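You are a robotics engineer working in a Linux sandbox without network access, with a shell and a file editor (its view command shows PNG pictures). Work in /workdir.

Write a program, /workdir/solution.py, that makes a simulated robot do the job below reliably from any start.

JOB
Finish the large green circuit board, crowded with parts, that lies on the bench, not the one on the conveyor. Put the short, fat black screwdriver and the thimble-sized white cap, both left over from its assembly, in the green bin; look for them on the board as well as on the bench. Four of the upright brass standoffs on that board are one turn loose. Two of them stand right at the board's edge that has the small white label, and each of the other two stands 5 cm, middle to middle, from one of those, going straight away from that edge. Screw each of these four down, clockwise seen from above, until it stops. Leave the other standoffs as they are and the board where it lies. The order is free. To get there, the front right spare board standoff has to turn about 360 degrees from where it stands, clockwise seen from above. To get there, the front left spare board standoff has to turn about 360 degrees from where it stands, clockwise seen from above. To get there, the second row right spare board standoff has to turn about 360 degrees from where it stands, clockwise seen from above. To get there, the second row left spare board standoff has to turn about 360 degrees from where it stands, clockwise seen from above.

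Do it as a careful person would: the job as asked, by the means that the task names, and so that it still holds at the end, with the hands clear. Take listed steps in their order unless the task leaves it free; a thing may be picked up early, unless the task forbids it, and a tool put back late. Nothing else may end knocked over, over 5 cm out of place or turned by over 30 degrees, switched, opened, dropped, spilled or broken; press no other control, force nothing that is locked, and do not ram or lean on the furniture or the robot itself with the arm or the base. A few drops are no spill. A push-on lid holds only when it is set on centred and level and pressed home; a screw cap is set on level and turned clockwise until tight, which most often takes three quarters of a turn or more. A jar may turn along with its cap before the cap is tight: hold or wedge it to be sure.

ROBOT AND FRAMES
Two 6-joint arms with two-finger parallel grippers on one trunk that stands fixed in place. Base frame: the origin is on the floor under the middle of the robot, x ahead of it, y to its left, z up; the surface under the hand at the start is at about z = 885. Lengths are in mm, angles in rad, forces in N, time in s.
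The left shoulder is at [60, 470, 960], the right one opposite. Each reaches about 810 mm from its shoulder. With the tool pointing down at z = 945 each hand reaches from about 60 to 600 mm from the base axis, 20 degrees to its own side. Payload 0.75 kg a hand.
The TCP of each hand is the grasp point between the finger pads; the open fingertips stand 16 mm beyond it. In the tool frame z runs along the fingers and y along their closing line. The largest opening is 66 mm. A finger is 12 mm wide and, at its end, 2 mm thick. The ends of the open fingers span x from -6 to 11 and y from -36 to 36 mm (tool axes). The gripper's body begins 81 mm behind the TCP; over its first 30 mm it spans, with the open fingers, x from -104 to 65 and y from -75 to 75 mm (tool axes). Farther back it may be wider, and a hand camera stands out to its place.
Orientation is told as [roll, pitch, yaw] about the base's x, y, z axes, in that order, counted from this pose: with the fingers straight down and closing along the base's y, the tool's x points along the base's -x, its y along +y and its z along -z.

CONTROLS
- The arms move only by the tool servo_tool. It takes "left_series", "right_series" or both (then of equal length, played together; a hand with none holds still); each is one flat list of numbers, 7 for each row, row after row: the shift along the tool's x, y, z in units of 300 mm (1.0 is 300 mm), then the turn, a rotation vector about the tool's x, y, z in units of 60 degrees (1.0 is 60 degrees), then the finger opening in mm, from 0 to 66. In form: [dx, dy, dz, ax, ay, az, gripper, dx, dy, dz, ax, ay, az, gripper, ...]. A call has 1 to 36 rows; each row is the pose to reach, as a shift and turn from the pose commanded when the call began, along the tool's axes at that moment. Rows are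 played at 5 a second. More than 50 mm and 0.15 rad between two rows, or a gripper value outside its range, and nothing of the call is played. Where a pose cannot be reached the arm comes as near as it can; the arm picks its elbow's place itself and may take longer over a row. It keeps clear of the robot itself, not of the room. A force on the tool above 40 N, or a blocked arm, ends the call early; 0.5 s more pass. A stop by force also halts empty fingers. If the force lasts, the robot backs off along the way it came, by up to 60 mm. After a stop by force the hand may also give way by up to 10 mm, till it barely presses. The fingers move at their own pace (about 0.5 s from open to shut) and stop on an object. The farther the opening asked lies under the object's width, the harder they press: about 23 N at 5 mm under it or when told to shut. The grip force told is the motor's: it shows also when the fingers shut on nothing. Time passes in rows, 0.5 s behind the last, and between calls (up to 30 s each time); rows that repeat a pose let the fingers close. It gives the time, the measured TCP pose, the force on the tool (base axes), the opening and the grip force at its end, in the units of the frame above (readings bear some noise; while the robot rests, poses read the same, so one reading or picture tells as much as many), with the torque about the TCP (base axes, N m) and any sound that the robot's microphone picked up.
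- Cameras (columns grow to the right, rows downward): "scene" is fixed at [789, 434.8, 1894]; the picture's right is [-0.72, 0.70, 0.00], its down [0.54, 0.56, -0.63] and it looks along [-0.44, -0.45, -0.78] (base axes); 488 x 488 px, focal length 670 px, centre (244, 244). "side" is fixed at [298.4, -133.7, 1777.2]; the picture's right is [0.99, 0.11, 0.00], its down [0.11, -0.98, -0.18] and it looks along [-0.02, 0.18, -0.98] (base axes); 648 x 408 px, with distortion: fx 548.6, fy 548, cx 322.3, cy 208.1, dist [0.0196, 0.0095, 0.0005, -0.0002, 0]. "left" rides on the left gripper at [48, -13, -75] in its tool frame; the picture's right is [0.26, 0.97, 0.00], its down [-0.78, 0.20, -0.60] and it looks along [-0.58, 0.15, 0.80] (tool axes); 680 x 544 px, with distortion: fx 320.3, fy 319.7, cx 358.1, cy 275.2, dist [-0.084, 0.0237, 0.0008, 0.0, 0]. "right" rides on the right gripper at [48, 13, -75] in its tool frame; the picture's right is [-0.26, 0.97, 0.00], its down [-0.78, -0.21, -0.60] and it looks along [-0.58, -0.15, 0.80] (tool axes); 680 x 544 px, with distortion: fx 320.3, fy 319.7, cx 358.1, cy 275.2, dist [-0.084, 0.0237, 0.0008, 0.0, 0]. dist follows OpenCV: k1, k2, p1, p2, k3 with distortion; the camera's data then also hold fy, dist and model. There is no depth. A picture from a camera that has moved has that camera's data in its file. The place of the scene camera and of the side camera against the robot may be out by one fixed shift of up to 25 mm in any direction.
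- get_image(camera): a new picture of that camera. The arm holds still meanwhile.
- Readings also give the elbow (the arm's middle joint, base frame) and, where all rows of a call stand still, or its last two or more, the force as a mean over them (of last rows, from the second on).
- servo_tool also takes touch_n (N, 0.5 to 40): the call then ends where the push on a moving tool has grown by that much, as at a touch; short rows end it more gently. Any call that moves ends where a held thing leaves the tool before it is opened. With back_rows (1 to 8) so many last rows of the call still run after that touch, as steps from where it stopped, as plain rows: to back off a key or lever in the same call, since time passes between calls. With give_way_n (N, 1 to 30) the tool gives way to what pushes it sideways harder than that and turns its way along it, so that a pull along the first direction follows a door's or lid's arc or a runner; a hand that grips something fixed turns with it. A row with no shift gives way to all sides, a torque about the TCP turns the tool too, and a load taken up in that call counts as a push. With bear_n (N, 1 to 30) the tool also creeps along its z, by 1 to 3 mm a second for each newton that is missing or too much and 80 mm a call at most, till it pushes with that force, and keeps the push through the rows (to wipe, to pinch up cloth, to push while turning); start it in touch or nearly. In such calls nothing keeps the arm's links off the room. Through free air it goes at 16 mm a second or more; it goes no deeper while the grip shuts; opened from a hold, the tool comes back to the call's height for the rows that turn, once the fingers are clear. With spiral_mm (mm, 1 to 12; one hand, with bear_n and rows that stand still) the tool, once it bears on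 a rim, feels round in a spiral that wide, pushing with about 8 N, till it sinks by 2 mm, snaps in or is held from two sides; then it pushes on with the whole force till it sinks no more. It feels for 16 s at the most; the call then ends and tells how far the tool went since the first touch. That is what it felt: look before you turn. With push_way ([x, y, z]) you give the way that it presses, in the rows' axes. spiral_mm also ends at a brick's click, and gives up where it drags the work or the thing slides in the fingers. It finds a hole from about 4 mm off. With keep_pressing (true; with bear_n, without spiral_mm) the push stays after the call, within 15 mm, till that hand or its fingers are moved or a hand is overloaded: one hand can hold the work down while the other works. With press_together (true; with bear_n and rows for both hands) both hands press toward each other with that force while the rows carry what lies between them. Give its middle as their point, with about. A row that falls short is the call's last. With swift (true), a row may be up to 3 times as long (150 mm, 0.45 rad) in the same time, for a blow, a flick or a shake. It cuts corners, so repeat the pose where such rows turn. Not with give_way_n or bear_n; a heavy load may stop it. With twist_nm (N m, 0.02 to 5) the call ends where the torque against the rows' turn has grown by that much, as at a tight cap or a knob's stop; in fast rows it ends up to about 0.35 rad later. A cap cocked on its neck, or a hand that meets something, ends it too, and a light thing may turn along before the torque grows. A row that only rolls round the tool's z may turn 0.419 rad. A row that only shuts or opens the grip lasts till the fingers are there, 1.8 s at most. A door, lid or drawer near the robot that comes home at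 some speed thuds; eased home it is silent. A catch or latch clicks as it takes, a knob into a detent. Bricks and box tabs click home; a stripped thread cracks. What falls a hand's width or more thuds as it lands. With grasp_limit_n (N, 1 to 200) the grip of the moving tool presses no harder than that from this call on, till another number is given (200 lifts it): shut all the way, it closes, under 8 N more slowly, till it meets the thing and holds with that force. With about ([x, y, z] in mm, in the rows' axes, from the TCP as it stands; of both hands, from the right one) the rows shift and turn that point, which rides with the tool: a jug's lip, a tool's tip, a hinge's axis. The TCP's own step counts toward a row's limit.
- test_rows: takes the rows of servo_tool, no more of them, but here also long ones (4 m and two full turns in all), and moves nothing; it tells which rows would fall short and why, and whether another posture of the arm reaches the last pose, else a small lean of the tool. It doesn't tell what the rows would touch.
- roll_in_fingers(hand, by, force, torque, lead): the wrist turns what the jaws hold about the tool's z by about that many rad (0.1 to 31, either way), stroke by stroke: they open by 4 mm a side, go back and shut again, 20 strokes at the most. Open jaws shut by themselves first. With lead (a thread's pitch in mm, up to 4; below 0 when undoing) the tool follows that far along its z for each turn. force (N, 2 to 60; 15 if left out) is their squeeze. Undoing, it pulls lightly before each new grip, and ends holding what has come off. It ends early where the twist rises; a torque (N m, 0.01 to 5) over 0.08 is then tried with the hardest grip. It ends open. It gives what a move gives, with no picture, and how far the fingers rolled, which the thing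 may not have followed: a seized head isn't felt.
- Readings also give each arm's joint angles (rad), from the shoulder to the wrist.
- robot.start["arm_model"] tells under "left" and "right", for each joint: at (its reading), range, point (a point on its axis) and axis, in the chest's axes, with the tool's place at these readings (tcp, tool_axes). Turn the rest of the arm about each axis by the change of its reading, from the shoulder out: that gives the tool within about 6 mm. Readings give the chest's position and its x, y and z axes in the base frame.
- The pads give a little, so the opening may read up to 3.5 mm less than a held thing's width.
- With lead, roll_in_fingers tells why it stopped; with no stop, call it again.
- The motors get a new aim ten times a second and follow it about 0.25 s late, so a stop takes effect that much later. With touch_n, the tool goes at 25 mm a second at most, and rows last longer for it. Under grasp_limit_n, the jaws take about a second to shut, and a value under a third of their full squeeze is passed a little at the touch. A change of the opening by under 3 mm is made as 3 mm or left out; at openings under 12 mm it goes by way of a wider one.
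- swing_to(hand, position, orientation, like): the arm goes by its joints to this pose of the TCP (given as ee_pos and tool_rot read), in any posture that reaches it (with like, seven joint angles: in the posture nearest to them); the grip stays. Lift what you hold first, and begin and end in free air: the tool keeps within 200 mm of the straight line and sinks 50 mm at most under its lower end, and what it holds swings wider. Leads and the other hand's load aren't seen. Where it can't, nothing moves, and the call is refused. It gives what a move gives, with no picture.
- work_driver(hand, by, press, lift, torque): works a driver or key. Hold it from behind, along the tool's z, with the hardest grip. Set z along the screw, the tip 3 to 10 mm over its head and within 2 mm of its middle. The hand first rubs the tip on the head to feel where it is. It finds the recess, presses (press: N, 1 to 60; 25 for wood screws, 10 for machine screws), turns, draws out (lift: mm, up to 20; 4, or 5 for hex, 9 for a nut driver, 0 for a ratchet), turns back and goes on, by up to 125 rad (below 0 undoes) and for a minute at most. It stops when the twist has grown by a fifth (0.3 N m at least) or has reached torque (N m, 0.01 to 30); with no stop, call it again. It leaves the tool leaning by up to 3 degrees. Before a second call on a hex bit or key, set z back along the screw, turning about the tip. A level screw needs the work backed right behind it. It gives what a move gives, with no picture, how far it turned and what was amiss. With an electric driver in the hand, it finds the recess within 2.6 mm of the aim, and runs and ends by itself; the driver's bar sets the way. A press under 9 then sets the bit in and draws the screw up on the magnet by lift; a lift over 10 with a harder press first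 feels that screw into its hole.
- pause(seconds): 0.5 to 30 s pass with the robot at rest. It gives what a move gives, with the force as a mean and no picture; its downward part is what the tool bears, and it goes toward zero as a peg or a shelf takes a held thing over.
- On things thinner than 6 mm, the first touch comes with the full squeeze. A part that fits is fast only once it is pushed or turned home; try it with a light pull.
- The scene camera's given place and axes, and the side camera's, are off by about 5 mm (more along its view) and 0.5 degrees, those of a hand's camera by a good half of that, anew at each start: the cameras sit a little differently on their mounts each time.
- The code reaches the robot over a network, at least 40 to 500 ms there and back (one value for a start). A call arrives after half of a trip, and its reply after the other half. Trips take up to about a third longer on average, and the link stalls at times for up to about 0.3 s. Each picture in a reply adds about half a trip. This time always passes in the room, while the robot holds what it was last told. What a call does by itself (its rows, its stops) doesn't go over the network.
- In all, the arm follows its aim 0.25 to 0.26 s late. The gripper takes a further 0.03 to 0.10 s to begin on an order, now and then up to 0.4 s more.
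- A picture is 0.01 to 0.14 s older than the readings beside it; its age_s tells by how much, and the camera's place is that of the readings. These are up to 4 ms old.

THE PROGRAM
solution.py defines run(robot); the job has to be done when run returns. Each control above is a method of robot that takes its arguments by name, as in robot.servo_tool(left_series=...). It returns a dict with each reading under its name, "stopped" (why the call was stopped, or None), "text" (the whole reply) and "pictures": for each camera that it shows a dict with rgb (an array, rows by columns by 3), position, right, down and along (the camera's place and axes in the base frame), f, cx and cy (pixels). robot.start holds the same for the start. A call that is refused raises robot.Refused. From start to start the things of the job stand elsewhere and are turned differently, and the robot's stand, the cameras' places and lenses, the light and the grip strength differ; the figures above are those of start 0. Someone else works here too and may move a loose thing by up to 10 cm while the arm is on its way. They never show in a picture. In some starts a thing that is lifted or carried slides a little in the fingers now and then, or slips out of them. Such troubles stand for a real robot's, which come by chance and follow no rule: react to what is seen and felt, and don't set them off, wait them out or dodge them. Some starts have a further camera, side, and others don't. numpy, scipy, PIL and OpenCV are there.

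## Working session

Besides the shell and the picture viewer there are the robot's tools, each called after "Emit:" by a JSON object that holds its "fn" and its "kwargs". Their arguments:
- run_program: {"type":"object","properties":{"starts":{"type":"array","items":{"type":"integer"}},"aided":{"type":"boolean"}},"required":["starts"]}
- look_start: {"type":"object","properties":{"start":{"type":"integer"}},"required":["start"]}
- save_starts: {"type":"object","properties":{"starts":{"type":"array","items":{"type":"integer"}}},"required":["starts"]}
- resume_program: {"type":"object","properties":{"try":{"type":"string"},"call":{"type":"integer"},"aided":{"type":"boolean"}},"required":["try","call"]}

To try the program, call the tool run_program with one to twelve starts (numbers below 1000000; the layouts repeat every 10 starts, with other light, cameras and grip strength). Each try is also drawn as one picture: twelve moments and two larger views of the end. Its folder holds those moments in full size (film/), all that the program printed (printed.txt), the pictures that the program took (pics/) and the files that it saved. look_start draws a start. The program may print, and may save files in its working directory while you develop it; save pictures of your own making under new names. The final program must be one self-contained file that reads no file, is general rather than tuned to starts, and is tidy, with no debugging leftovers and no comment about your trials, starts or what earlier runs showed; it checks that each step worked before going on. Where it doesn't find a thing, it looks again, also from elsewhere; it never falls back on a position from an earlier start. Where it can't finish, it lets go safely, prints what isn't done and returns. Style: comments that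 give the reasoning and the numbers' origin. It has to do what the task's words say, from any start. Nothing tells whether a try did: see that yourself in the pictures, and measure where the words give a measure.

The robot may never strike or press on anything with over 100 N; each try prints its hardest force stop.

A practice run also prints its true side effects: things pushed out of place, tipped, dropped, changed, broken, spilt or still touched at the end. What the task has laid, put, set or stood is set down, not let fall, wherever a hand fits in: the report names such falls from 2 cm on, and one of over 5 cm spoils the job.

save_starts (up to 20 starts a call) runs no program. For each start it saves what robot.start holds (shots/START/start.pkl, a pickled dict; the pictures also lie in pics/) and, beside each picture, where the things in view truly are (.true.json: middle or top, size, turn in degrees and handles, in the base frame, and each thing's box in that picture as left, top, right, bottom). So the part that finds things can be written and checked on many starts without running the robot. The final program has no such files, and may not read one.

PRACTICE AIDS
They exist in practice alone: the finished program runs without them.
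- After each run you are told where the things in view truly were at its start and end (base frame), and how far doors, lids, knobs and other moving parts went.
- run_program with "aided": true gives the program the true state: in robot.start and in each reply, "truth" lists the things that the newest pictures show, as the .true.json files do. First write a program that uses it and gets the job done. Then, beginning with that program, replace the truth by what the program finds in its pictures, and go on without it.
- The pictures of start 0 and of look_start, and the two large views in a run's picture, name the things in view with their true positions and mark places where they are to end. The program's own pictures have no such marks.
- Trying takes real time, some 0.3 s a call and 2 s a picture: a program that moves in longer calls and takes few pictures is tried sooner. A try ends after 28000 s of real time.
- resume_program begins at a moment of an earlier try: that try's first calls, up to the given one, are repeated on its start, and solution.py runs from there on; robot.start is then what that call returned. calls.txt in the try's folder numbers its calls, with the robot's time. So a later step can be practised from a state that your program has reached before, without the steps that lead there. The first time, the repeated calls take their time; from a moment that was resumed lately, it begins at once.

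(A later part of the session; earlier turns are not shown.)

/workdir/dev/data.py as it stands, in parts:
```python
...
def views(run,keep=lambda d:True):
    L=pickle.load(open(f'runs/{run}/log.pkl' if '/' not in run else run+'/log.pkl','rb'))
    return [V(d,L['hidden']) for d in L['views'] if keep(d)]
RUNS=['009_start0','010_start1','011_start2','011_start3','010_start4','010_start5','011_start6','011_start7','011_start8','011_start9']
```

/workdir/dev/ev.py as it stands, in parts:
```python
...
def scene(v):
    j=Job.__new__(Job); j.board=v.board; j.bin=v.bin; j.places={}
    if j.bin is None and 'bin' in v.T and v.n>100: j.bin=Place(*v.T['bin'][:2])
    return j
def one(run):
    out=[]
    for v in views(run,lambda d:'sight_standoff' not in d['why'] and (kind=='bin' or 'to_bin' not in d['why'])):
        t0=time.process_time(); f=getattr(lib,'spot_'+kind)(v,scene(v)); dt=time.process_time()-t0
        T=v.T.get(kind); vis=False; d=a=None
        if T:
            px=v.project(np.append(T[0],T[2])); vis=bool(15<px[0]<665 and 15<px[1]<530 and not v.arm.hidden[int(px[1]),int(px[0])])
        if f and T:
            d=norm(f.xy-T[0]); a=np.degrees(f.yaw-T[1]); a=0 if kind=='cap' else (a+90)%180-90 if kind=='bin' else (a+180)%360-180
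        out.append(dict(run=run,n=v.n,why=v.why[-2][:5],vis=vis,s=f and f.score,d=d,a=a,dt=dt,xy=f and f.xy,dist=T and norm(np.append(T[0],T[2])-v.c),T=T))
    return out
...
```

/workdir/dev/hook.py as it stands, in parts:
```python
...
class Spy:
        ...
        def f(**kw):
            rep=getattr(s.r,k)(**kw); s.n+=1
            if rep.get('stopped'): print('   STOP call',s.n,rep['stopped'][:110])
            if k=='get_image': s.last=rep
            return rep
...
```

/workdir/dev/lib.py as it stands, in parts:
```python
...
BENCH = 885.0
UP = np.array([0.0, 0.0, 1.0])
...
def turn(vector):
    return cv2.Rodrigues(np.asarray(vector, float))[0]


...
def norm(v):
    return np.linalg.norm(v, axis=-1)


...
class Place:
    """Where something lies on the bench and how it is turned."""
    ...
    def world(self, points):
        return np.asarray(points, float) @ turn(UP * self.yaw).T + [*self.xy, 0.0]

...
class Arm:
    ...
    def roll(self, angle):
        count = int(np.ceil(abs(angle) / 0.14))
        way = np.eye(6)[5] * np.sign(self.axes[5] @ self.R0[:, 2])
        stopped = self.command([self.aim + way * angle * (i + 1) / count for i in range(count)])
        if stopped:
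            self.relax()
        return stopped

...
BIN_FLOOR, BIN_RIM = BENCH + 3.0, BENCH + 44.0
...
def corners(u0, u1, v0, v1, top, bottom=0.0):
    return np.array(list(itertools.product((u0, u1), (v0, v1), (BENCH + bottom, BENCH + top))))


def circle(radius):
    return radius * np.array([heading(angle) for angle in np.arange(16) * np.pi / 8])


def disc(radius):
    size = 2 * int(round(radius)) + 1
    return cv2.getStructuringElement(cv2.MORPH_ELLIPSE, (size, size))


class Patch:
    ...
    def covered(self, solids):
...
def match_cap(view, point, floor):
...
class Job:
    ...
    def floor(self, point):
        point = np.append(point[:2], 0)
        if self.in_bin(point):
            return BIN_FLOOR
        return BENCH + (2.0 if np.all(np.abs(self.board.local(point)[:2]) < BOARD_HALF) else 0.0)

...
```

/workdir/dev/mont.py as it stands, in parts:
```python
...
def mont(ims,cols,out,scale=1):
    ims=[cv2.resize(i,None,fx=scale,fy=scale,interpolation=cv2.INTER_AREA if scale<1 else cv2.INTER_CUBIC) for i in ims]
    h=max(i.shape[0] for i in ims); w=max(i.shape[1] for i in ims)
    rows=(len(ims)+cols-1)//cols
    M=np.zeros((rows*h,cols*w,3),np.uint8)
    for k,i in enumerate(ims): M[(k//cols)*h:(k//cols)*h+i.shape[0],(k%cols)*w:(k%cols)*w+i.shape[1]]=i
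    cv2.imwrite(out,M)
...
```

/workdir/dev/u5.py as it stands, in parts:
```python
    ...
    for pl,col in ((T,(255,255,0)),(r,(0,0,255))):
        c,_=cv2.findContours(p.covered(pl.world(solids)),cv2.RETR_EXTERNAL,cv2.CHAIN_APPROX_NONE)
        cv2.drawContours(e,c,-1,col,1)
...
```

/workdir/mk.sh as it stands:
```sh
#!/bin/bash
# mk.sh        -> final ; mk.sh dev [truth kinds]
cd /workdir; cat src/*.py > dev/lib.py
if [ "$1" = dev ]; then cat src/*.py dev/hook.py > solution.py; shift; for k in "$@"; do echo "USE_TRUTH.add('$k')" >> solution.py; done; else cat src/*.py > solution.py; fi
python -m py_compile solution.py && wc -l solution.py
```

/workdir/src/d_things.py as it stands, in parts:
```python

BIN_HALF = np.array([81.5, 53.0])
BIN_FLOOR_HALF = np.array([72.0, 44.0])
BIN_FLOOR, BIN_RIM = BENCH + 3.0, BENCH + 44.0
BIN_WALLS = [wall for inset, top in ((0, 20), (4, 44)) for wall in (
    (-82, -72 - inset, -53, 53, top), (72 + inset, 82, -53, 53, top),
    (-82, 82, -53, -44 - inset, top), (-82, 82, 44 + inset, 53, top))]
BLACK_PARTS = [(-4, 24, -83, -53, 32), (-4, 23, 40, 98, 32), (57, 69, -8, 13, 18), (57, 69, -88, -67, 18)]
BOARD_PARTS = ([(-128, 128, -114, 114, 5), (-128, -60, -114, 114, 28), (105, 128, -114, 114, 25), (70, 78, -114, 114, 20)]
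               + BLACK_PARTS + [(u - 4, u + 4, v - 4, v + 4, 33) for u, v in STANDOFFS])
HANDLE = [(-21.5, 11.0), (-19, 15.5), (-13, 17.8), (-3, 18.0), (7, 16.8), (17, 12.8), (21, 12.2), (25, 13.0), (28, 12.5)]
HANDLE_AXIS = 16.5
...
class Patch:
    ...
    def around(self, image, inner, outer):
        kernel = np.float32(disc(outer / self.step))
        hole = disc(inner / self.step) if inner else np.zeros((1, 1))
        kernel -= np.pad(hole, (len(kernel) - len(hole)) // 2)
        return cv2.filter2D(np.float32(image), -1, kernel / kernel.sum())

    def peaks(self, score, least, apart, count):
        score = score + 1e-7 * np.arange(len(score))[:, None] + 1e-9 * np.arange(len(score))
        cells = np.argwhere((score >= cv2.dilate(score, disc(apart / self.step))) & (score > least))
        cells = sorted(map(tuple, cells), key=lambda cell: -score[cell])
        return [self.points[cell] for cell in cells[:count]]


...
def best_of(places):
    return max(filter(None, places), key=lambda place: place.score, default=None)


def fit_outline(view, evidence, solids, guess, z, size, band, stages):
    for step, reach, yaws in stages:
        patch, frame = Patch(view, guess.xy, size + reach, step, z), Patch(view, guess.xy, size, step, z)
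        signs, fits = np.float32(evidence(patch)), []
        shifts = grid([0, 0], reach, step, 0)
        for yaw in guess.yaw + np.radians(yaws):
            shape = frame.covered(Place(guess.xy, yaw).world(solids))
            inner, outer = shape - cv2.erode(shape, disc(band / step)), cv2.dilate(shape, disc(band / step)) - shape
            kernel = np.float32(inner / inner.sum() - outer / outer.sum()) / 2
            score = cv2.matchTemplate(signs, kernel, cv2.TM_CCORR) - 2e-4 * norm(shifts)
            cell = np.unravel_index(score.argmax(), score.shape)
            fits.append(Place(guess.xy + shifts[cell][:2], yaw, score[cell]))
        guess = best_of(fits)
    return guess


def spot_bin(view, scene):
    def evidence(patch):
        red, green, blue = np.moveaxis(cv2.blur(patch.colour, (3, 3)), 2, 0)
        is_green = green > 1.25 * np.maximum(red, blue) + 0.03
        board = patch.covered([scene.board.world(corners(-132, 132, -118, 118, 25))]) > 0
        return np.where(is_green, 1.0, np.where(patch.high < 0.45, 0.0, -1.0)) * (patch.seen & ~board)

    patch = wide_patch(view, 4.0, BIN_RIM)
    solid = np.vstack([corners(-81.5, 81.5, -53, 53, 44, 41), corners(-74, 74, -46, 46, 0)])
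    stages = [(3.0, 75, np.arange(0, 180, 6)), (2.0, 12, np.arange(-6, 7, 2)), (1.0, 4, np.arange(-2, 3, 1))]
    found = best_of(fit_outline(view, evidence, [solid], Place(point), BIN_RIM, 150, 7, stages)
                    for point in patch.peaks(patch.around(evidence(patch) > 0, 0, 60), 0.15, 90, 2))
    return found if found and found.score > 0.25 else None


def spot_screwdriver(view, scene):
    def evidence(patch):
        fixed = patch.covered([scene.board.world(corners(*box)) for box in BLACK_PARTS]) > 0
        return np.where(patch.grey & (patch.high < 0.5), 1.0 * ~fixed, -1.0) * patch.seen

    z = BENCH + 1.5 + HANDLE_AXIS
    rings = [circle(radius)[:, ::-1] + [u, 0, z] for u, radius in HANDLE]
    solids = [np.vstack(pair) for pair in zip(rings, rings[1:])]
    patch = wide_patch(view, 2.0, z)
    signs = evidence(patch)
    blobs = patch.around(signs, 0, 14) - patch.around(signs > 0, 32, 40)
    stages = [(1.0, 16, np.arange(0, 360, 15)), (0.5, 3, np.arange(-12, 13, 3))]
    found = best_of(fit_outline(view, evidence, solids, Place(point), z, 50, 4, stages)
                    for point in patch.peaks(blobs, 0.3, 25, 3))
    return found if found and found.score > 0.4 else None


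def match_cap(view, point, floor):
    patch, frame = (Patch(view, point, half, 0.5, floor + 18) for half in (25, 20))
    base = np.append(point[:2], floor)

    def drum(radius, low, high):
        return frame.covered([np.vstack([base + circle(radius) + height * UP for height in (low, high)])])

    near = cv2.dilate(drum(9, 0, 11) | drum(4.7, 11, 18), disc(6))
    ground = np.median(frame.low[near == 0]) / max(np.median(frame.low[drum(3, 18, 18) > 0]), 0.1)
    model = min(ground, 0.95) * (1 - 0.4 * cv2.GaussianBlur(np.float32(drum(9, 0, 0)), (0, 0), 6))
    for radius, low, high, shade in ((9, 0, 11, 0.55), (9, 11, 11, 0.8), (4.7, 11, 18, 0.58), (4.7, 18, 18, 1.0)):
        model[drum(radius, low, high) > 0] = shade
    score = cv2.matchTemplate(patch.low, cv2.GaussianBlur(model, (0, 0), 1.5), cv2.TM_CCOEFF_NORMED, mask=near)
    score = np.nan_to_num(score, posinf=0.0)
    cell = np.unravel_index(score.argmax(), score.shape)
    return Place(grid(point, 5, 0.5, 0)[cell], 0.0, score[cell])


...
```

View /workdir/v/a.png

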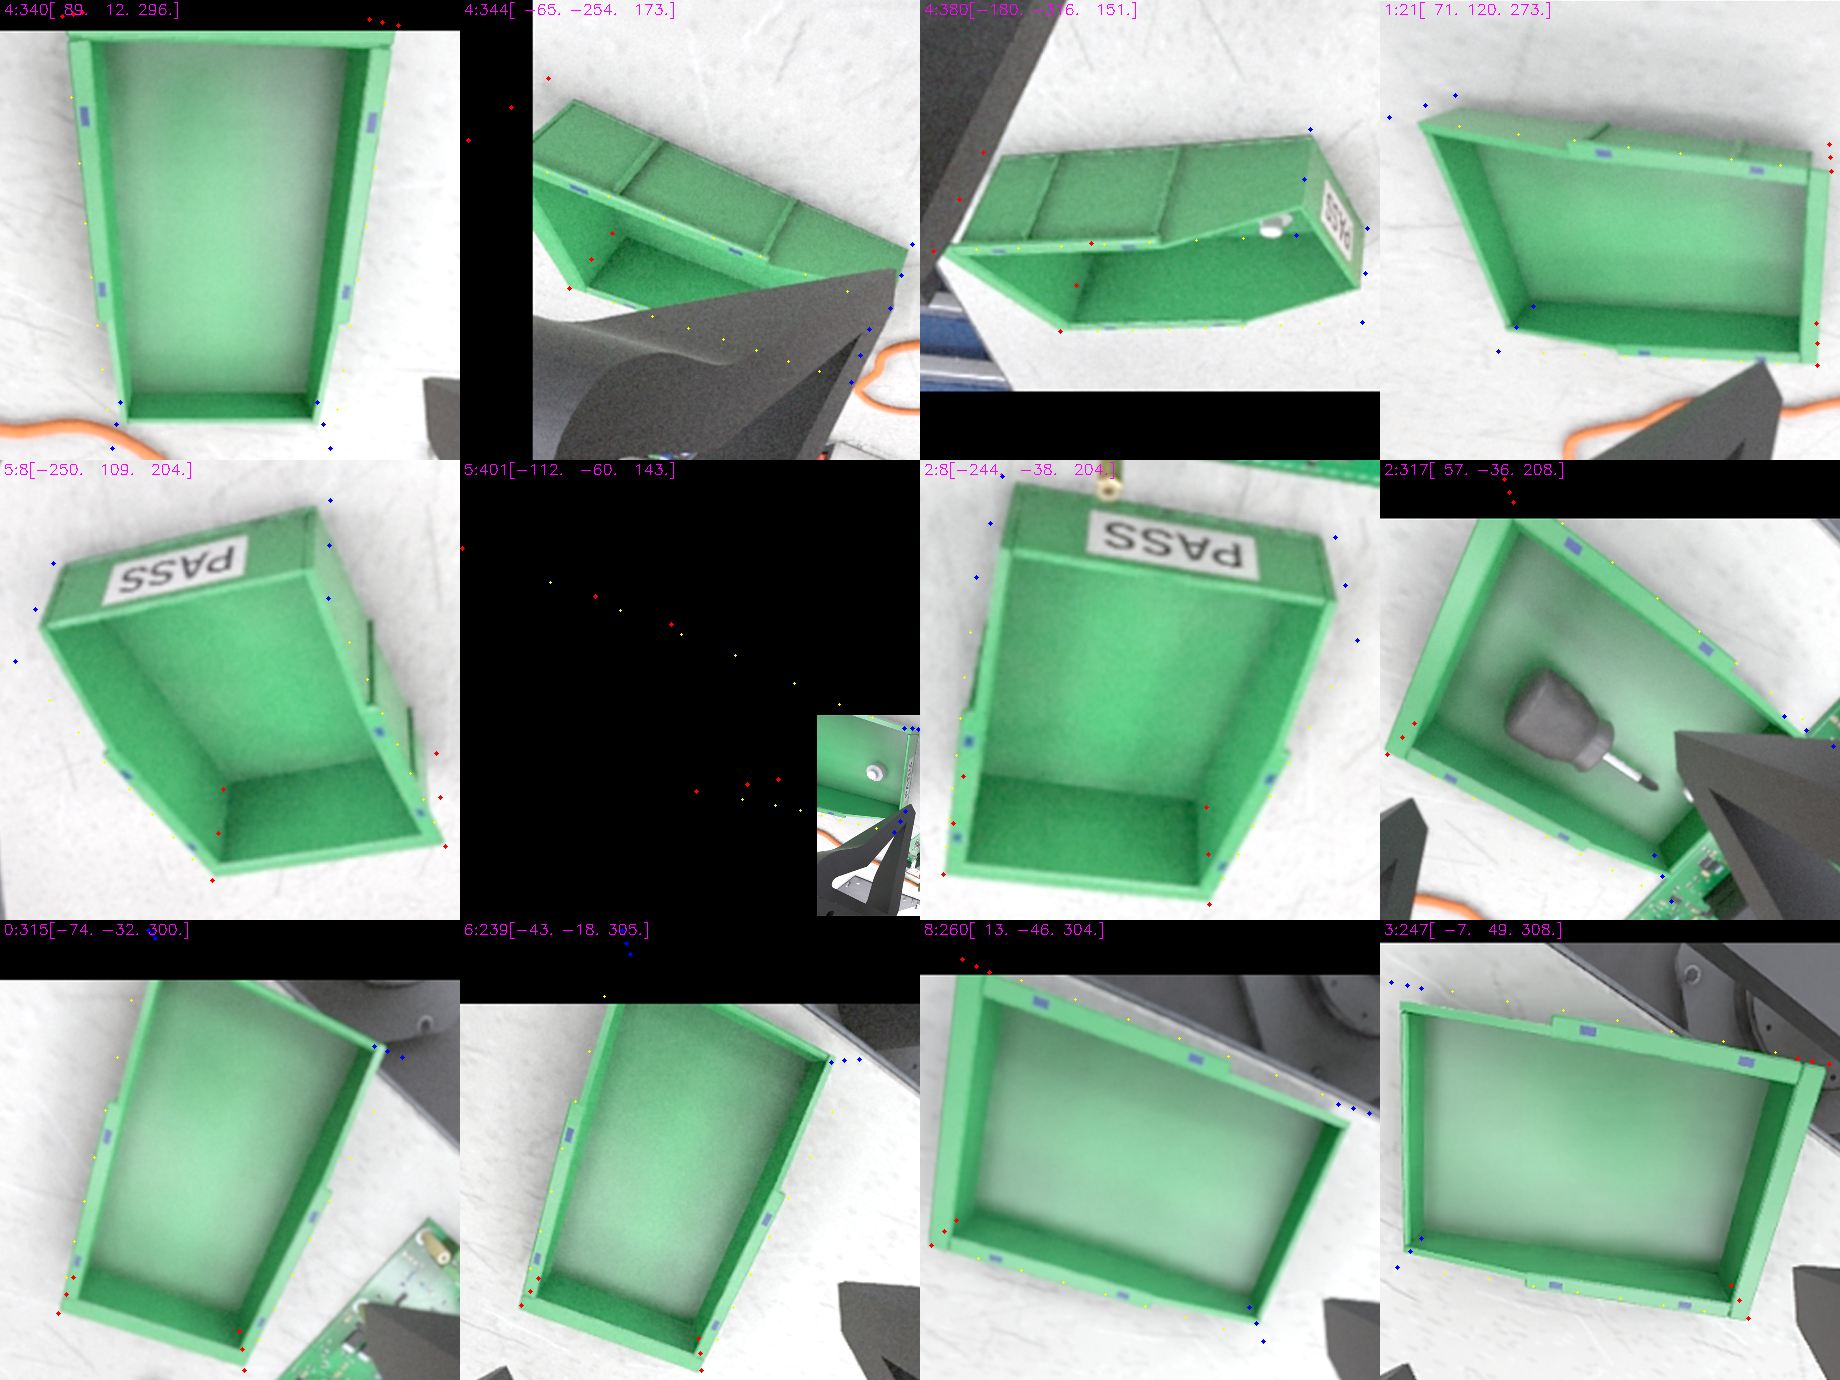

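```bash
cd /workdir; cat > dev/u7.py <<'E'
import sys; sys.path.insert(0,'dev')
from data import *; from lib import *
np.set_printoptions(precision=1,suppress=True,linewidth=200)
D=[]
for run in RUNS:
  for v in views(run,lambda d:'sight_standoff' not in d['why'] and 'bin' in d['T'] and d['T']['bin'][4])[::2]:
    T=Place(*v.T['bin'][:2]); p=Patch(v,T.xy,150,1.,BIN_RIM)
    r,g,b=np.moveaxis(cv2.blur(p.colour,(3,3)),2,0); G=g>1.2*np.maximum(r,b)+.02
    ok=p.seen&(p.covered([v.board.world(corners(-132,132,-118,118,25))])==0)&(G|(p.high>.45))
    if (G&ok).sum()<5000: continue
    c,_=cv2.findContours(np.uint8(G&ok),cv2.RETR_EXTERNAL,cv2.CHAIN_APPROX_NONE); c=max(c,key=len)[::4,0]
    okk=cv2.erode(np.uint8(ok),disc(4)); c=c[okk[c[:,1],c[:,0]]>0]
    if len(c)>40: D.append((v,T,p.points[c[:,1],c[:,0]][:,:2]))
print(len(D))
def solids(x):
    u0,u1,vb,uf,vf,hf,us,vs,ub,h=x
    body=np.array([[u,s*w,BENCH+z] for s in(-1,1) for u,w,z in((u0,vb,0),(u1,vb,0),(uf,vf,hf),(us,vf,h),(u1,vf,h))])
    return [body,corners(us,ub,-vs,vs,h,h-3)]
def gap(v,S,pts):
    out=[]
    for s in S:
        cast=(v.c+(s-v.c)*(BIN_RIM-v.c[2])/(s[:,2:]-v.c[2]))[:,:2]; h=cast[cv2.convexHull(np.float32(cast),returnPoints=False)[:,0]]
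        e=np.roll(h,-1,0)-h; n=e[:,::-1]*[1,-1]/np.maximum(norm(e),1e-6)[:,None]; out.append((pts@n.T-(h*n).sum(1)).max(1))
    return np.min(out,0)
x=np.array([-78,76,47,-78,47,28,-20,52,81,44.]); P=np.zeros((len(D),3))
for it in range(4):
    pl=lambda k,d:Place(D[k][1].xy+d[:2],D[k][1].yaw+d[2]/80)
    for k,(v,T,pts) in enumerate(D):
        P[k]=least_squares(lambda d:np.r_[gap(v,[pl(k,d).world(s) for s in solids(x)],pts),d],P[k],loss='cauchy',diff_step=None).x
    r=least_squares(lambda x:np.concatenate([gap(v,[pl(k,P[k]).world(s) for s in solids(x)],pts) for k,(v,T,pts) in enumerate(D)]),x,loss='cauchy'); x=r.x
    print(x,np.median(np.abs(r.fun)),np.mean([turn(-UP*D[k][1].yaw)@[*P[k,:2],0] for k in range(len(D))],0),P.std(0))
E
python dev/u7.py
```

```text
54
[-78.   76.1  47.1 -80.1  48.6  30.3 -22.7  52.2  81.3  44. ] 0.41582114376794266 [-1.5 -0.3  0. ] [1.7 3.8 0.6]
[-78.2  73.9  47.2 -80.2  48.8  30.1 -22.7  52.2  81.4  43.9] 0.32335607049486725 [-0.6 -0.3  0. ] [1.7 1.2 0.3]
[-78.6  73.7  47.2 -80.2  48.9  30.1 -22.6  52.3  81.5  43.9] 0.3213277235844316 [-0.6 -0.3  0. ] [1.7 1.2 0.3]
[-78.9  73.6  47.2 -80.2  48.9  30.1 -22.7  52.3  81.5  43.9] 0.32298477816686955 [-0.5 -0.3  0. ] [1.7 1.2 0.3]
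```

```bash
cd /workdir; python - <<'E'
s=open('src/d_things.py').read()
a=s.index("BIN_HALF ="); b=s.index("BLACK_PARTS =")
s=s[:a]+'''BIN_FLOOR_HALF = np.array([72.0, 44.0])
BIN_FLOOR, BIN_RIM = BENCH + 3.0, BENCH + 44.0
BIN_BODY = [(-76, 47, 0), (75, 47, 0), (-80, 49, 30), (-23, 49, 44), (76, 49, 44)]
BIN_FLANGE = (-23, 81.5, -52.3, 52.3, 44, 41)
BIN_WALLS = [(-81, -73, -49, 49, 30), (72, 82, -53, 53, 44), (-81, -50, -49, -44, 37), (-81, -50, 44, 49, 37),
             (-50, 82, -53, -44, 44), (-50, 82, 44, 53, 44)]
'''+s[b:]
s=s.replace("""    solid = np.vstack([corners(-81.5, 81.5, -53, 53, 44, 41), corners(-74, 74, -46, 46, 0)])
    stages = [(3.0, 75, np.arange(0, 180, 6)), (2.0, 12, np.arange(-6, 7, 2)), (1.0, 4, np.arange(-2, 3, 1))]
    found = best_of(fit_outline(view, evidence, [solid], Place(point), BIN_RIM, 150, 7, stages)
""","""    solids = [[(u, side * v, BENCH + z) for u, v, z in BIN_BODY for side in (-1, 1)], corners(*BIN_FLANGE)]
    stages = [(3.0, 75, np.arange(0, 360, 6)), (2.0, 12, np.r_[-6:7:2, 174:187:2]), (1.0, 4, [-2, -1, 0, 1, 2, 180])]
    found = best_of(fit_outline(view, evidence, solids, Place(point), BIN_RIM, 150, 6, stages)
""")
s=s.replace("shape = frame.covered(Place(guess.xy, yaw).world(solids))","shape = frame.covered(map(Place(guess.xy, yaw).world, solids))")
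s=s.replace("green > 1.25 * np.maximum(red, blue) + 0.03","green > 1.2 * np.maximum(red, blue) + 0.03")
s=s.replace("HANDLE = [(-21.5, 11.0), (-19, 15.5), (-13, 17.8), (-3, 18.0), (7, 16.8), (17, 12.8), (21, 12.2), (25, 13.0), (28, 12.5)]",
"HANDLE = [(-19.5, 10.0), (-17, 15.0), (-11, 17.8), (-1, 18.0), (8, 16.8), (18, 13.2), (22, 12.8), (25, 13.5), (28, 13.0)]")
open('src/d_things.py','w').write(s)
s=open('dev/ev.py').read().replace("(a+90)%180-90 if kind=='bin' else ","")
open('dev/ev.py','w').write(s)
s=open('dev/u5.py').read().replace("p.covered(pl.world(solids))","p.covered(map(pl.world,solids))")
open('dev/u5.py','w').write(s)
E
./mk.sh dev; for k in bin screwdriver; do echo == $k; python dev/ev.py $k | cut -c1-700; done
cat > dev/u8.py <<'E'
import sys; sys.path.insert(0,'dev')
from data import *; from lib import *; from mont import mont
res=pickle.load(open('/tmp/ev_cap.pkl','rb'))
bad=sorted([r for r in res if r['s'] and (r['d'] is None or r['d']>8)],key=lambda r:-r['s'])[:int(sys.argv[1]):int(sys.argv[2])]
ims=[]
for run in sorted({r['run'] for r in bad}):
  vs={v.n:v for v in views(run,lambda d:any(r['run']==run and r['n']==d['n'] for r in bad))}
  for r in bad:
    if r['run']!=run: continue
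    p=Patch(vs[r['n']],r['xy'],30,.4,BENCH+19); im=(np.clip(p.colour/1.3,0,1)*255).astype(np.uint8)[...,::-1].copy()
    cv2.putText(im,'%s:%d %.2f'%(run[-1],r['n'],r['s']),(2,12),0,.4,(255,0,255)); ims.append(im)
mont(ims,12,'v/a.png',1)
E
python dev/u8.py 96 2
```

```text
1147 solution.py
== bin
time 0.07826230582905983 0.1648229
calib good 17 of vis 25 score [0.28 0.3  0.52] d [1.01 3.65 3.92] a [0.36 0.89 0.97]
searc good 68 of vis 67 score [0.34 0.55 0.76] d [2.39 4.36 6.22] a [0.3  0.82 1.09]
stow good 7 of vis 18 score [0.26 0.26 0.27] d [4.08 5.61 7.11] a [0.82 3.62 6.37]
sweep good 1 of vis 1 score [0.8 0.8 0.8] d [3.45 3.45 3.45] a [0.8 0.8 0.8]
bad 10
   010_start4 8 calib vis s 0.33 d 5 a 179 [ 460. -149.]
   011_start9 290 stow - s 0.31 d 50 a 180 [ 431. -191.]
   011_start2 303 stow vis s 0.30 d 26 a -179 [ 386. -143.]
   011_start6 289 stow vis s 0.29 d 25 a -180 [ 341. -239.]
   010_start1 402 searc - s 0.28 d 28 a 90 [ 370. -160.]
   010_start4 344 searc vis s 0.27 d 5 a -180 [ 460. -148.]
   010_start5 414 stow vis s 0.26 d 17 a 0 [346. -90.]
   011_start9 8 calib vis s 0.26 d 42 a -89 [ 354. -231.]
   009_start0 331 stow vis s 0.26 d 13 a 179 [ 371. -114.]
   010_start1 415 stow vis s 0.25 d 15 a 1 [ 380. -172.]
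missed [('1', 8, 'calib', 397), ('1', 12, 'calib', 462), ('1', 375, 'stow', 389), ('2', 285, 'searc', 318), ('3', 8, 'calib', 386), ('3', 299, 'stow', 127), ('4', 380, 'stow', 385), ('4', 423, 'stow', 136), ('5', 12, 'calib', 382), ('5', 371, 'stow', 326), ('6', 8, 'calib', 387), ('6', 254, 'stow', 119), ('7', 8, 'calib', 399), ('7', 12, 'calib', 459), ('7', 300, 'stow', 127), ('8', 8, 'calib', 413), ('8', 275, 'stow', 122), ('8', 311, 'stow', 120)]
== screwdriver
time 0.14892104579906543 0.22301214000000025
calib good 72 of vis 91 score [0.43 0.5  0.57] d [0.81 1.55 3.39] a [3.95 7.02 9.85]
searc good 50 of vis 60 score [0.52 0.59 0.7 ] d [1.73 3.57 5.41] a [ 2.85  4.69 11.44]
stow good 14 of vis 15 score [0.49 0.59 0.64] d [1.82 2.87 3.94] a [2.31 4.1  4.7 ]
bad 19
   010_start1 426 searc vis s 0.52 d 10 a 162 [ 382. -149.]
   009_start0 341 searc vis s 0.51 d 3 a -12 [473. 100.]
   010_start5 23 calib vis s 0.51 d 1 a 36 [422. 171.]
   011_start9 12 calib vis s 0.50 d 8 a 147 [388.  38.]
   011_start3 12 calib vis s 0.49 d 8 a 149 [402.  45.]
   010_start1 23 calib vis s 0.48 d 1 a 36 [414. 138.]
   011_start6 12 calib vis s 0.48 d 8 a 158 [398.  79.]
   010_start5 15 calib vis s 0.45 d 1 a 39 [420. 171.]
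   010_start1 12 calib vis s 0.45 d 9 a 144 [408. 131.]
   011_start7 12 calib vis s 0.45 d 9 a 148 [447.  96.]
   011_start2 12 calib vis s 0.45 d 10 a 146 [452.  87.]
   010_start5 12 calib vis s 0.44 d 9 a 144 [416. 164.]
   011_start9 267 searc - s 0.43 d 235 a -166 [608. -45.]
   009_start0 12 calib vis s 0.43 d 10 a 140 [465.  91.]
missed [('0', 317, 'searc', 299), ('2', 15, 'calib', 282), ('2', 253, 'searc', 304), ('3', 249, 'searc', 289), ('3', 276, 'searc', 395), ('4', 19, 'calib', 215), ('4', 338, 'sweep', 545), ('6', 241, 'searc', 284), ('6', 266, 'searc', 445), ('7', 251, 'searc', 279), ('8', 21, 'calib', 351), ('8', 287, 'searc', 402), ('9', 10, 'calib', 350), ('9', 247, 'stow', 219)]
```

View /workdir/v/a.png

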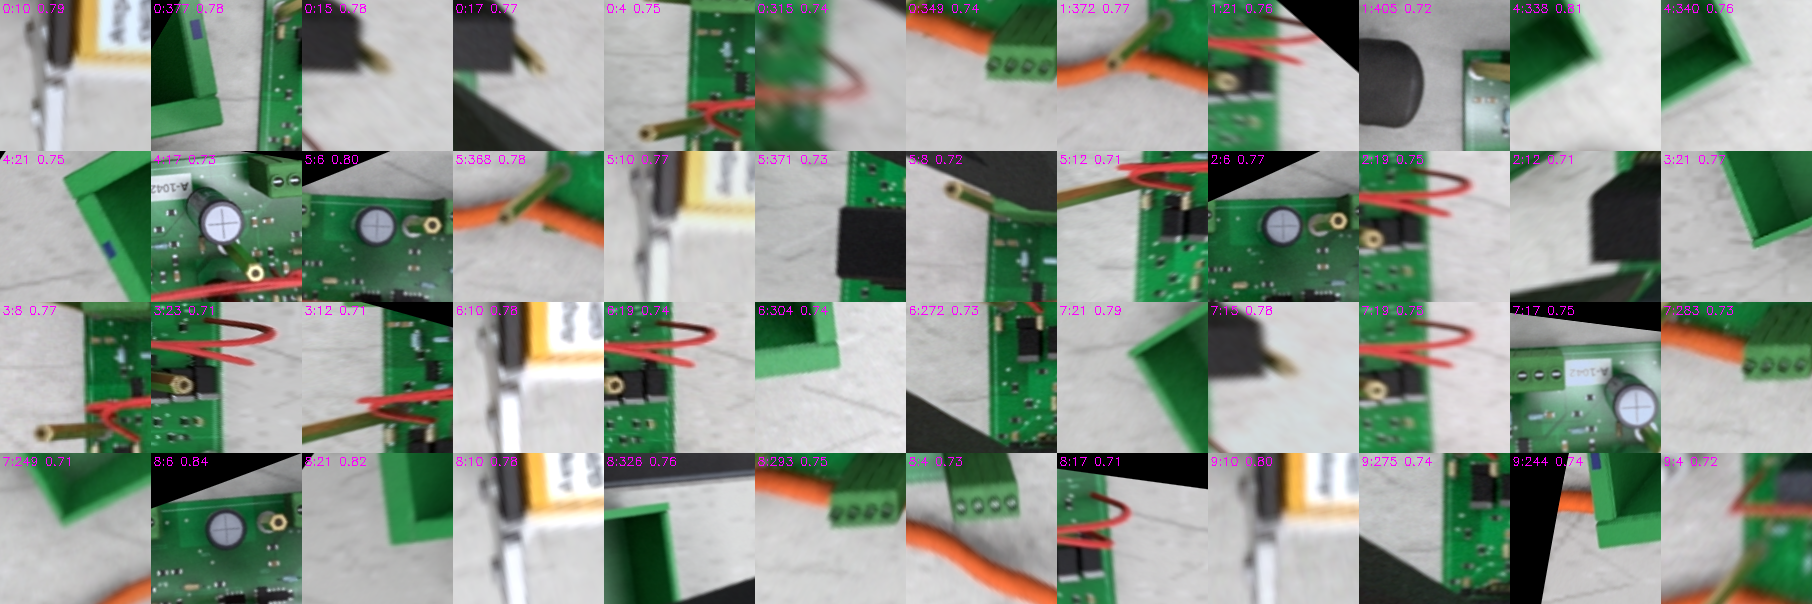

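```bash
cd /workdir; python - <<'E'
s=open('src/d_things.py').read()
s=s.replace("""    near = cv2.dilate(drum(9, 0, 11) | drum(4.7, 11, 18), disc(6))
""","""    shape = drum(9, 0, 11) | drum(4.7, 11, 18)
    near, core = cv2.dilate(shape, disc(6)), np.float32(cv2.erode(shape, disc(2)))
""")
s=s.replace("""    score = np.nan_to_num(score, posinf=0.0)
""","""    foreign = np.float32(~patch.grey | (patch.low < 0.28))
    score = np.nan_to_num(score, posinf=0.0) - 3 * cv2.matchTemplate(foreign, core / core.sum(), cv2.TM_CCORR)
""")
s=s.replace("""        return np.where(patch.grey & (patch.high < 0.5), 1.0 * ~fixed, -1.0) * patch.seen
""","""        black = patch.grey & (cv2.morphologyEx(patch.high, cv2.MORPH_OPEN, disc(2.5 / patch.step)) < 0.55)
        return np.where(black, 1.0 * ~fixed, -1.0) * patch.seen
""")
s=s.replace("(28, 13.0)]","(28, 13.0),\n          (28, 3.0), (73, 3.0)]")
s=s.replace("Place(point), z, 50, 4, stages)","Place(point), z, 84, 4, stages)")
s=s.replace("stages = [(1.0, 16, np.arange(0, 360, 15)), (0.5, 3, np.arange(-12, 13, 3))]","stages = [(1.0, 16, np.arange(0, 360, 8)), (0.5, 2, np.arange(-6, 7, 2))]")
s=s.replace("found.score > 0.4 else","found.score > 0.3 else")
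s=s.replace("""    found = best_of(fit_outline(view, evidence, solids, Place(point), BIN_RIM, 150, 6, stages)
                    for point in patch.peaks(patch.around(evidence(patch) > 0, 0, 60), 0.15, 90, 2))
    return found if found and found.score > 0.25 else None
""","""    found = best_of(fit_outline(view, evidence, solids, Place(point), BIN_RIM, 150, 6, stages)
                    for point in patch.peaks(patch.around(evidence(patch) > 0, 0, 60), 0.15, 90, 2))
    if scene.bin is not None:
        unmoved = fit_outline(view, evidence, solids, scene.bin, BIN_RIM, 150, 6, [(1.0, 5, [-2, -1, 0, 1, 2])])
        if found is None or unmoved.score > 0.8 * found.score:
            found = unmoved
    return found if found and found.score > 0.1 else None
""")
open('src/d_things.py','w').write(s)
E
./mk.sh dev; for k in bin screwdriver cap; do echo == $k; python dev/ev.py $k | cut -c1-500; done
```

```text
1155 solution.py
== bin
time 0.10146101296581196 0.19249889999999992
calib good 18 of vis 25 score [0.16 0.28 0.51] d [1.09 3.85 3.97] a [0.44 0.89 0.97]
searc good 75 of vis 67 score [0.12 0.36 0.72] d [2.24 4.16 6.  ] a [0. 1. 1.]
stow good 22 of vis 18 score [0.15 0.19 0.25] d [2.62 4.95 5.1 ] a [1. 1. 2.]
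sweep good 1 of vis 1 score [0.79 0.79 0.79] d [4.12 4.12 4.12] a [0. 0. 0.]
bad 18
   010_start4 8 calib vis s 0.33 d 5 a 179 [ 460. -149.]
   011_start9 8 calib vis s 0.26 d 42 a -89 [ 354. -231.]
   011_start3 8 calib vis s 0.24 d 37 a -91 [ 248. -238.]
   010_start1 8 calib vis s 0.23 d 37 a 91 [ 408. -164.]
   011_start7 300 stow vis s 0.22 d 8 a 0 [ 427. -223.]
   009_start0 6 calib - s 0.21 d 39 a 89 [ 389. -138.]
   010_start5 17 calib - s 0.20 d 5 a -175 [334. -70.]
   011_start7 8 calib vis s 0.18 d 37 a 91 [ 438. -182.]
   011_start2 17 calib - s 0.17 d 24 a -167 [ 363. -123.]
   009_start0 17 calib - s 0.17 d 36 a 90 [ 385. -139.]
   011_start9 6 calib - s 0.17 d 37 a 95 [ 357. -227.]
   010_start5 6 calib - s 0.16 d 5 a -176 [338. -68.]
   011_start6 8 calib vis s 0.16 d 111 a -0 [ 294. -133.]
   010_start1 4 calib - s 0.15 d 86 a 34 [ 364. -103.]
missed [('1', 12, 'calib', 462), ('1', 375, 'stow', 389), ('4', 380, 'stow', 385), ('5', 12, 'calib', 382), ('5', 371, 'stow', 326), ('7', 12, 'calib', 459)]
== screwdriver
time 0.33352309803271024 0.4740719000000002
calib good 58 of vis 91 score [0.32 0.36 0.43] d [0.98 1.68 3.39] a [3.85 7.3  9.85]
searc good 56 of vis 60 score [0.33 0.44 0.57] d [2.02 4.59 6.44] a [2.31 5.92 8.44]
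stow good 14 of vis 15 score [0.34 0.4  0.49] d [1.46 2.95 3.94] a [1.8  3.59 4.7 ]
bad 45
   010_start5 23 calib vis s 0.43 d 6 a 147 [416. 169.]
   010_start1 23 calib vis s 0.41 d 7 a 146 [407. 135.]
   011_start2 21 calib - s 0.38 d 239 a -159 [673.  -7.]
   011_start7 21 calib - s 0.38 d 323 a -74 [762.  10.]
   011_start9 12 calib vis s 0.38 d 8 a 152 [388.  38.]
   011_start3 12 calib vis s 0.37 d 8 a 153 [402.  45.]
   011_start2 23 calib vis s 0.37 d 16 a 145 [443.  85.]
   010_start1 19 calib vis s 0.37 d 9 a 146 [405. 135.]
   011_start6 12 calib vis s 0.37 d 8 a 153 [398.  79.]
   011_start3 23 calib vis s 0.37 d 10 a 145 [397.  47.]
   011_start2 10 calib - s 0.36 d 421 a 165 [244. 458.]
   011_start6 21 calib - s 0.36 d 236 a -161 [615. -17.]
   011_start6 23 calib vis s 0.36 d 5 a 145 [397.  85.]
   011_start8 23 calib vis s 0.35 d 8 a 159 [447.  22.]
missed [('0', 17, 'calib', 266), ('0', 317, 'searc', 299), ('2', 19, 'calib', 215), ('3', 19, 'calib', 207), ('4', 17, 'calib', 269), ('4', 19, 'calib', 215), ('6', 19, 'calib', 208), ('8', 21, 'calib', 351), ('9', 10, 'calib', 350), ('9', 19, 'calib', 208)]
== cap
time 0.19899139514018693 0.2700867100000002
calib good 13 of vis 41 score [0.52 0.77 0.92] d [0.68 1.37 1.47] a [0. 0. 0.]
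searc good 58 of vis 73 score [0.72 0.84 0.91] d [1.79 3.05 3.92] a [0. 0. 0.]
stow good 11 of vis 16 score [0.75 0.84 0.85] d [2.21 3.67 3.93] a [0. 0. 0.]
bad 86
   011_start3 282 searc - s 0.74 d 425 a 0 [618.  32.]
   010_start1 10 calib - s 0.74 d 525 a 0 [567. 508.]
   011_start8 324 searc vis s 0.74 d 420 a 0 [657.  14.]
   011_start9 10 calib - s 0.73 d 518 a 0 [546. 413.]
   011_start8 10 calib - s 0.73 d 635 a 0 [567. 408.]
   010_start5 10 calib - s 0.72 d 528 a 0 [596. 536.]
   011_start6 10 calib - s 0.72 d 533 a 0 [550. 458.]
   009_start0 317 searc vis s 0.71 d 187 a 0 [675. -13.]
   011_start2 10 calib - s 0.71 d 567 a 0 [601. 469.]
   010_start4 10 calib - s 0.71 d 529 a 0 [586. 540.]
   011_start8 6 calib - s 0.71 d 394 a 0 [643. 151.]
   011_start3 15 calib - s 0.71 d 165 a 0 [615. -45.]
   010_start5 333 searc vis s 0.70 d 250 a 0 [635. 204.]
   010_start5 15 calib - s 0.70 d 27 a 0 [471.  49.]
missed [('0', 6, 'calib', 331), ('0', 8, 'calib', 312), ('0', 352, 'stow', 304), ('1', 6, 'calib', 307), ('1', 12, 'calib', 328), ('4', 8, 'calib', 283), ('4', 12, 'calib', 335), ('4', 15, 'calib', 252), ('4', 344, 'searc', 211), ('4', 380, 'stow', 369), ('5', 426, 'searc', 228), ('6', 15, 'calib', 292), ('6', 304, 'searc', 197), ('9', 15, 'calib', 300)]
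```

```bash
cd /workdir; python dev/u8.py 72 2; cat > dev/u9.py <<'E'
import sys; sys.path.insert(0,'dev')
from data import *; from lib import *; from mont import mont
from ev import scene
res=pickle.load(open('/tmp/ev_cap.pkl','rb'))
bad=[r for r in res if r['vis'] and (not r['s'] or r['d']>8) and r['dist']<345]
ims=[]
for run in sorted({r['run'] for r in bad}):
  vs={v.n:v for v in views(run,lambda d:any(r['run']==run and r['n']==d['n'] for r in bad))}
  for r in bad:
    if r['run']!=run: continue
    v=vs[r['n']]; p=Patch(v,r['T'][0],30,.4,BENCH+19); im=(np.clip(p.colour/1.3,0,1)*255).astype(np.uint8)[...,::-1].copy()
    m=match_cap(v,np.append(r['T'][0],0),scene(v).floor(r['T'][0])); im[~p.seen]//=2
    cv2.putText(im,'%s:%d %.2f'%(run[-1],r['n'],m.score),(2,12),0,.4,(255,0,255)); ims.append(im)
mont(ims,12,'v/b.png',1)
cv2.imwrite('v/a.png',np.vstack([cv2.imread('v/a.png'),cv2.imread('v/b.png')]))
E
python dev/u9.py
```

```text
Traceback (most recent call last):
  File "/workdir/dev/u9.py", line 3, in <module>
    from ev import scene
  File "/workdir/dev/ev.py", line 6, in <module>
    kind=sys.argv[1]; runs=sys.argv[2:] or RUNS
         ~~~~~~~~^^^
IndexError: list index out of range
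```

View /workdir/v/a.png

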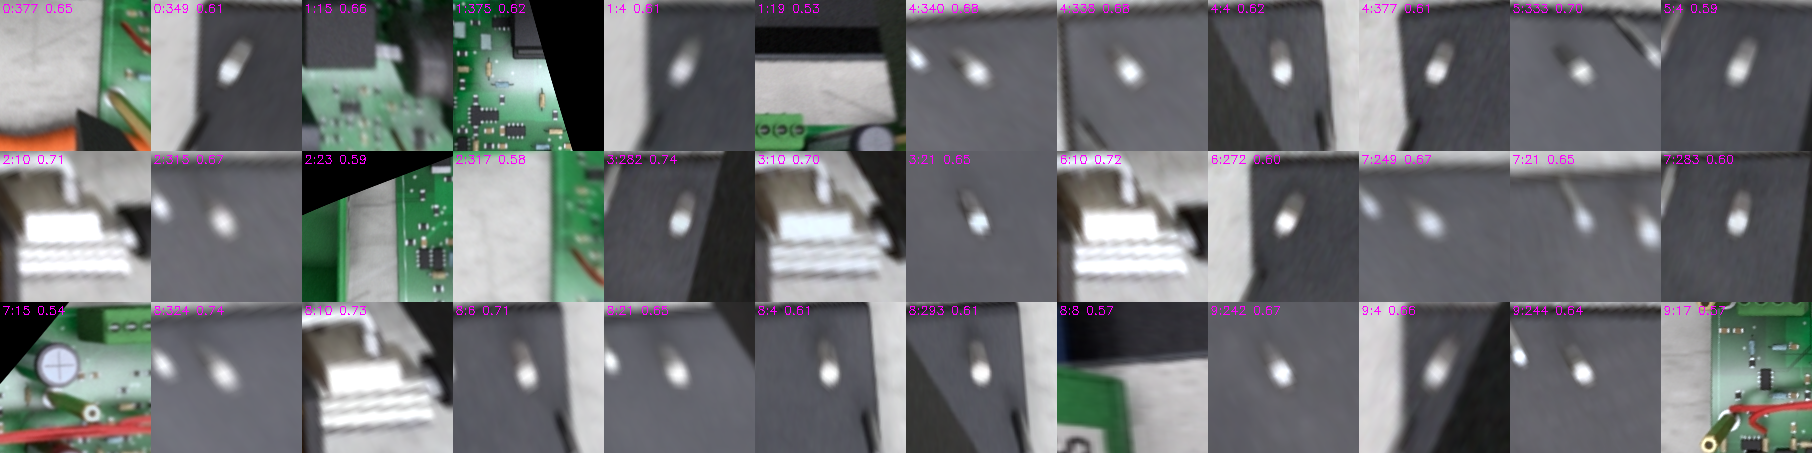

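```bash
cd /workdir; sed -i 's/^kind=sys.argv\[1\]; runs=sys.argv\[2:\] or RUNS/kind=(sys.argv+[0])[1]; runs=sys.argv[2:] or RUNS/' dev/ev.py; python dev/u9.py; cp v/b.png v/a.png; cat > dev/u10.py <<'E'
import sys; sys.path.insert(0,'dev')
from data import *; from lib import *
from ev import scene
np.set_printoptions(precision=2,suppress=True,linewidth=200)
res=pickle.load(open('/tmp/ev_cap.pkl','rb')); good=[r for r in res if r['s'] and r['d'] is not None and r['d']<5 and r['dist']<260]; out={0:[],1:[]}
for run in RUNS:
  vs={v.n:v for v in views(run,lambda d:any(r['run']==run and r['n']==d['n'] for r in good))}
  for r in good:
    if r['run']!=run: continue
    v=vs[r['n']]; fl=scene(v).floor(r['xy']); f=Patch(v,r['xy'],20,.5,fl+18); base=np.append(r['xy'],fl); lab=np.zeros(f.low.shape,np.uint8)
    for k,(radius,low,high) in enumerate(((9,0,11),(9,11,11),(4.7,11,18),(4.7,18,18))): lab[f.covered([np.vstack([base+circle(radius)+h*UP for h in(low,high)])])>0]=k+1
    m=[np.median(f.low[lab==k]) if (lab==k).any() else np.nan for k in range(5)]
    out[int(fl>887)].append(np.r_[m[4],np.array(m[:4])/m[4],((f.high-f.low)/f.high)[lab>1].mean()])
for k in out: print(k,len(out[k]),'top ground side shoulder stem sat\n',np.nanpercentile(out[k],[0,10,50,90,100],axis=0))
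E
python dev/u10.py
```

```text
0 23 top ground side shoulder stem sat
 [[1.04 0.32 0.52 0.76 0.57 0.03]
 [1.06 0.77 0.52 0.78 0.58 0.03]
 [1.11 0.85 0.57 0.81 0.62 0.04]
 [1.18 0.92 0.61 0.83 0.71 0.04]
 [1.22 0.96 0.65 0.84 0.72 0.04]]
1 17 top ground side shoulder stem sat
 [[0.88 0.16 0.29 0.52 0.43 0.05]
 [0.92 0.23 0.32 0.62 0.53 0.06]
 [1.05 0.3  0.38 0.7  0.73 0.07]
 [1.13 0.38 0.42 0.73 0.8  0.08]
 [1.14 0.42 0.5  0.74 0.84 0.08]]/workdir/dev/u10.py:13: RuntimeWarning: invalid value encountered in divide
  out[int(fl>887)].append(np.r_[m[4],np.array(m[:4])/m[4],((f.high-f.low)/f.high)[lab>1].mean()])
```

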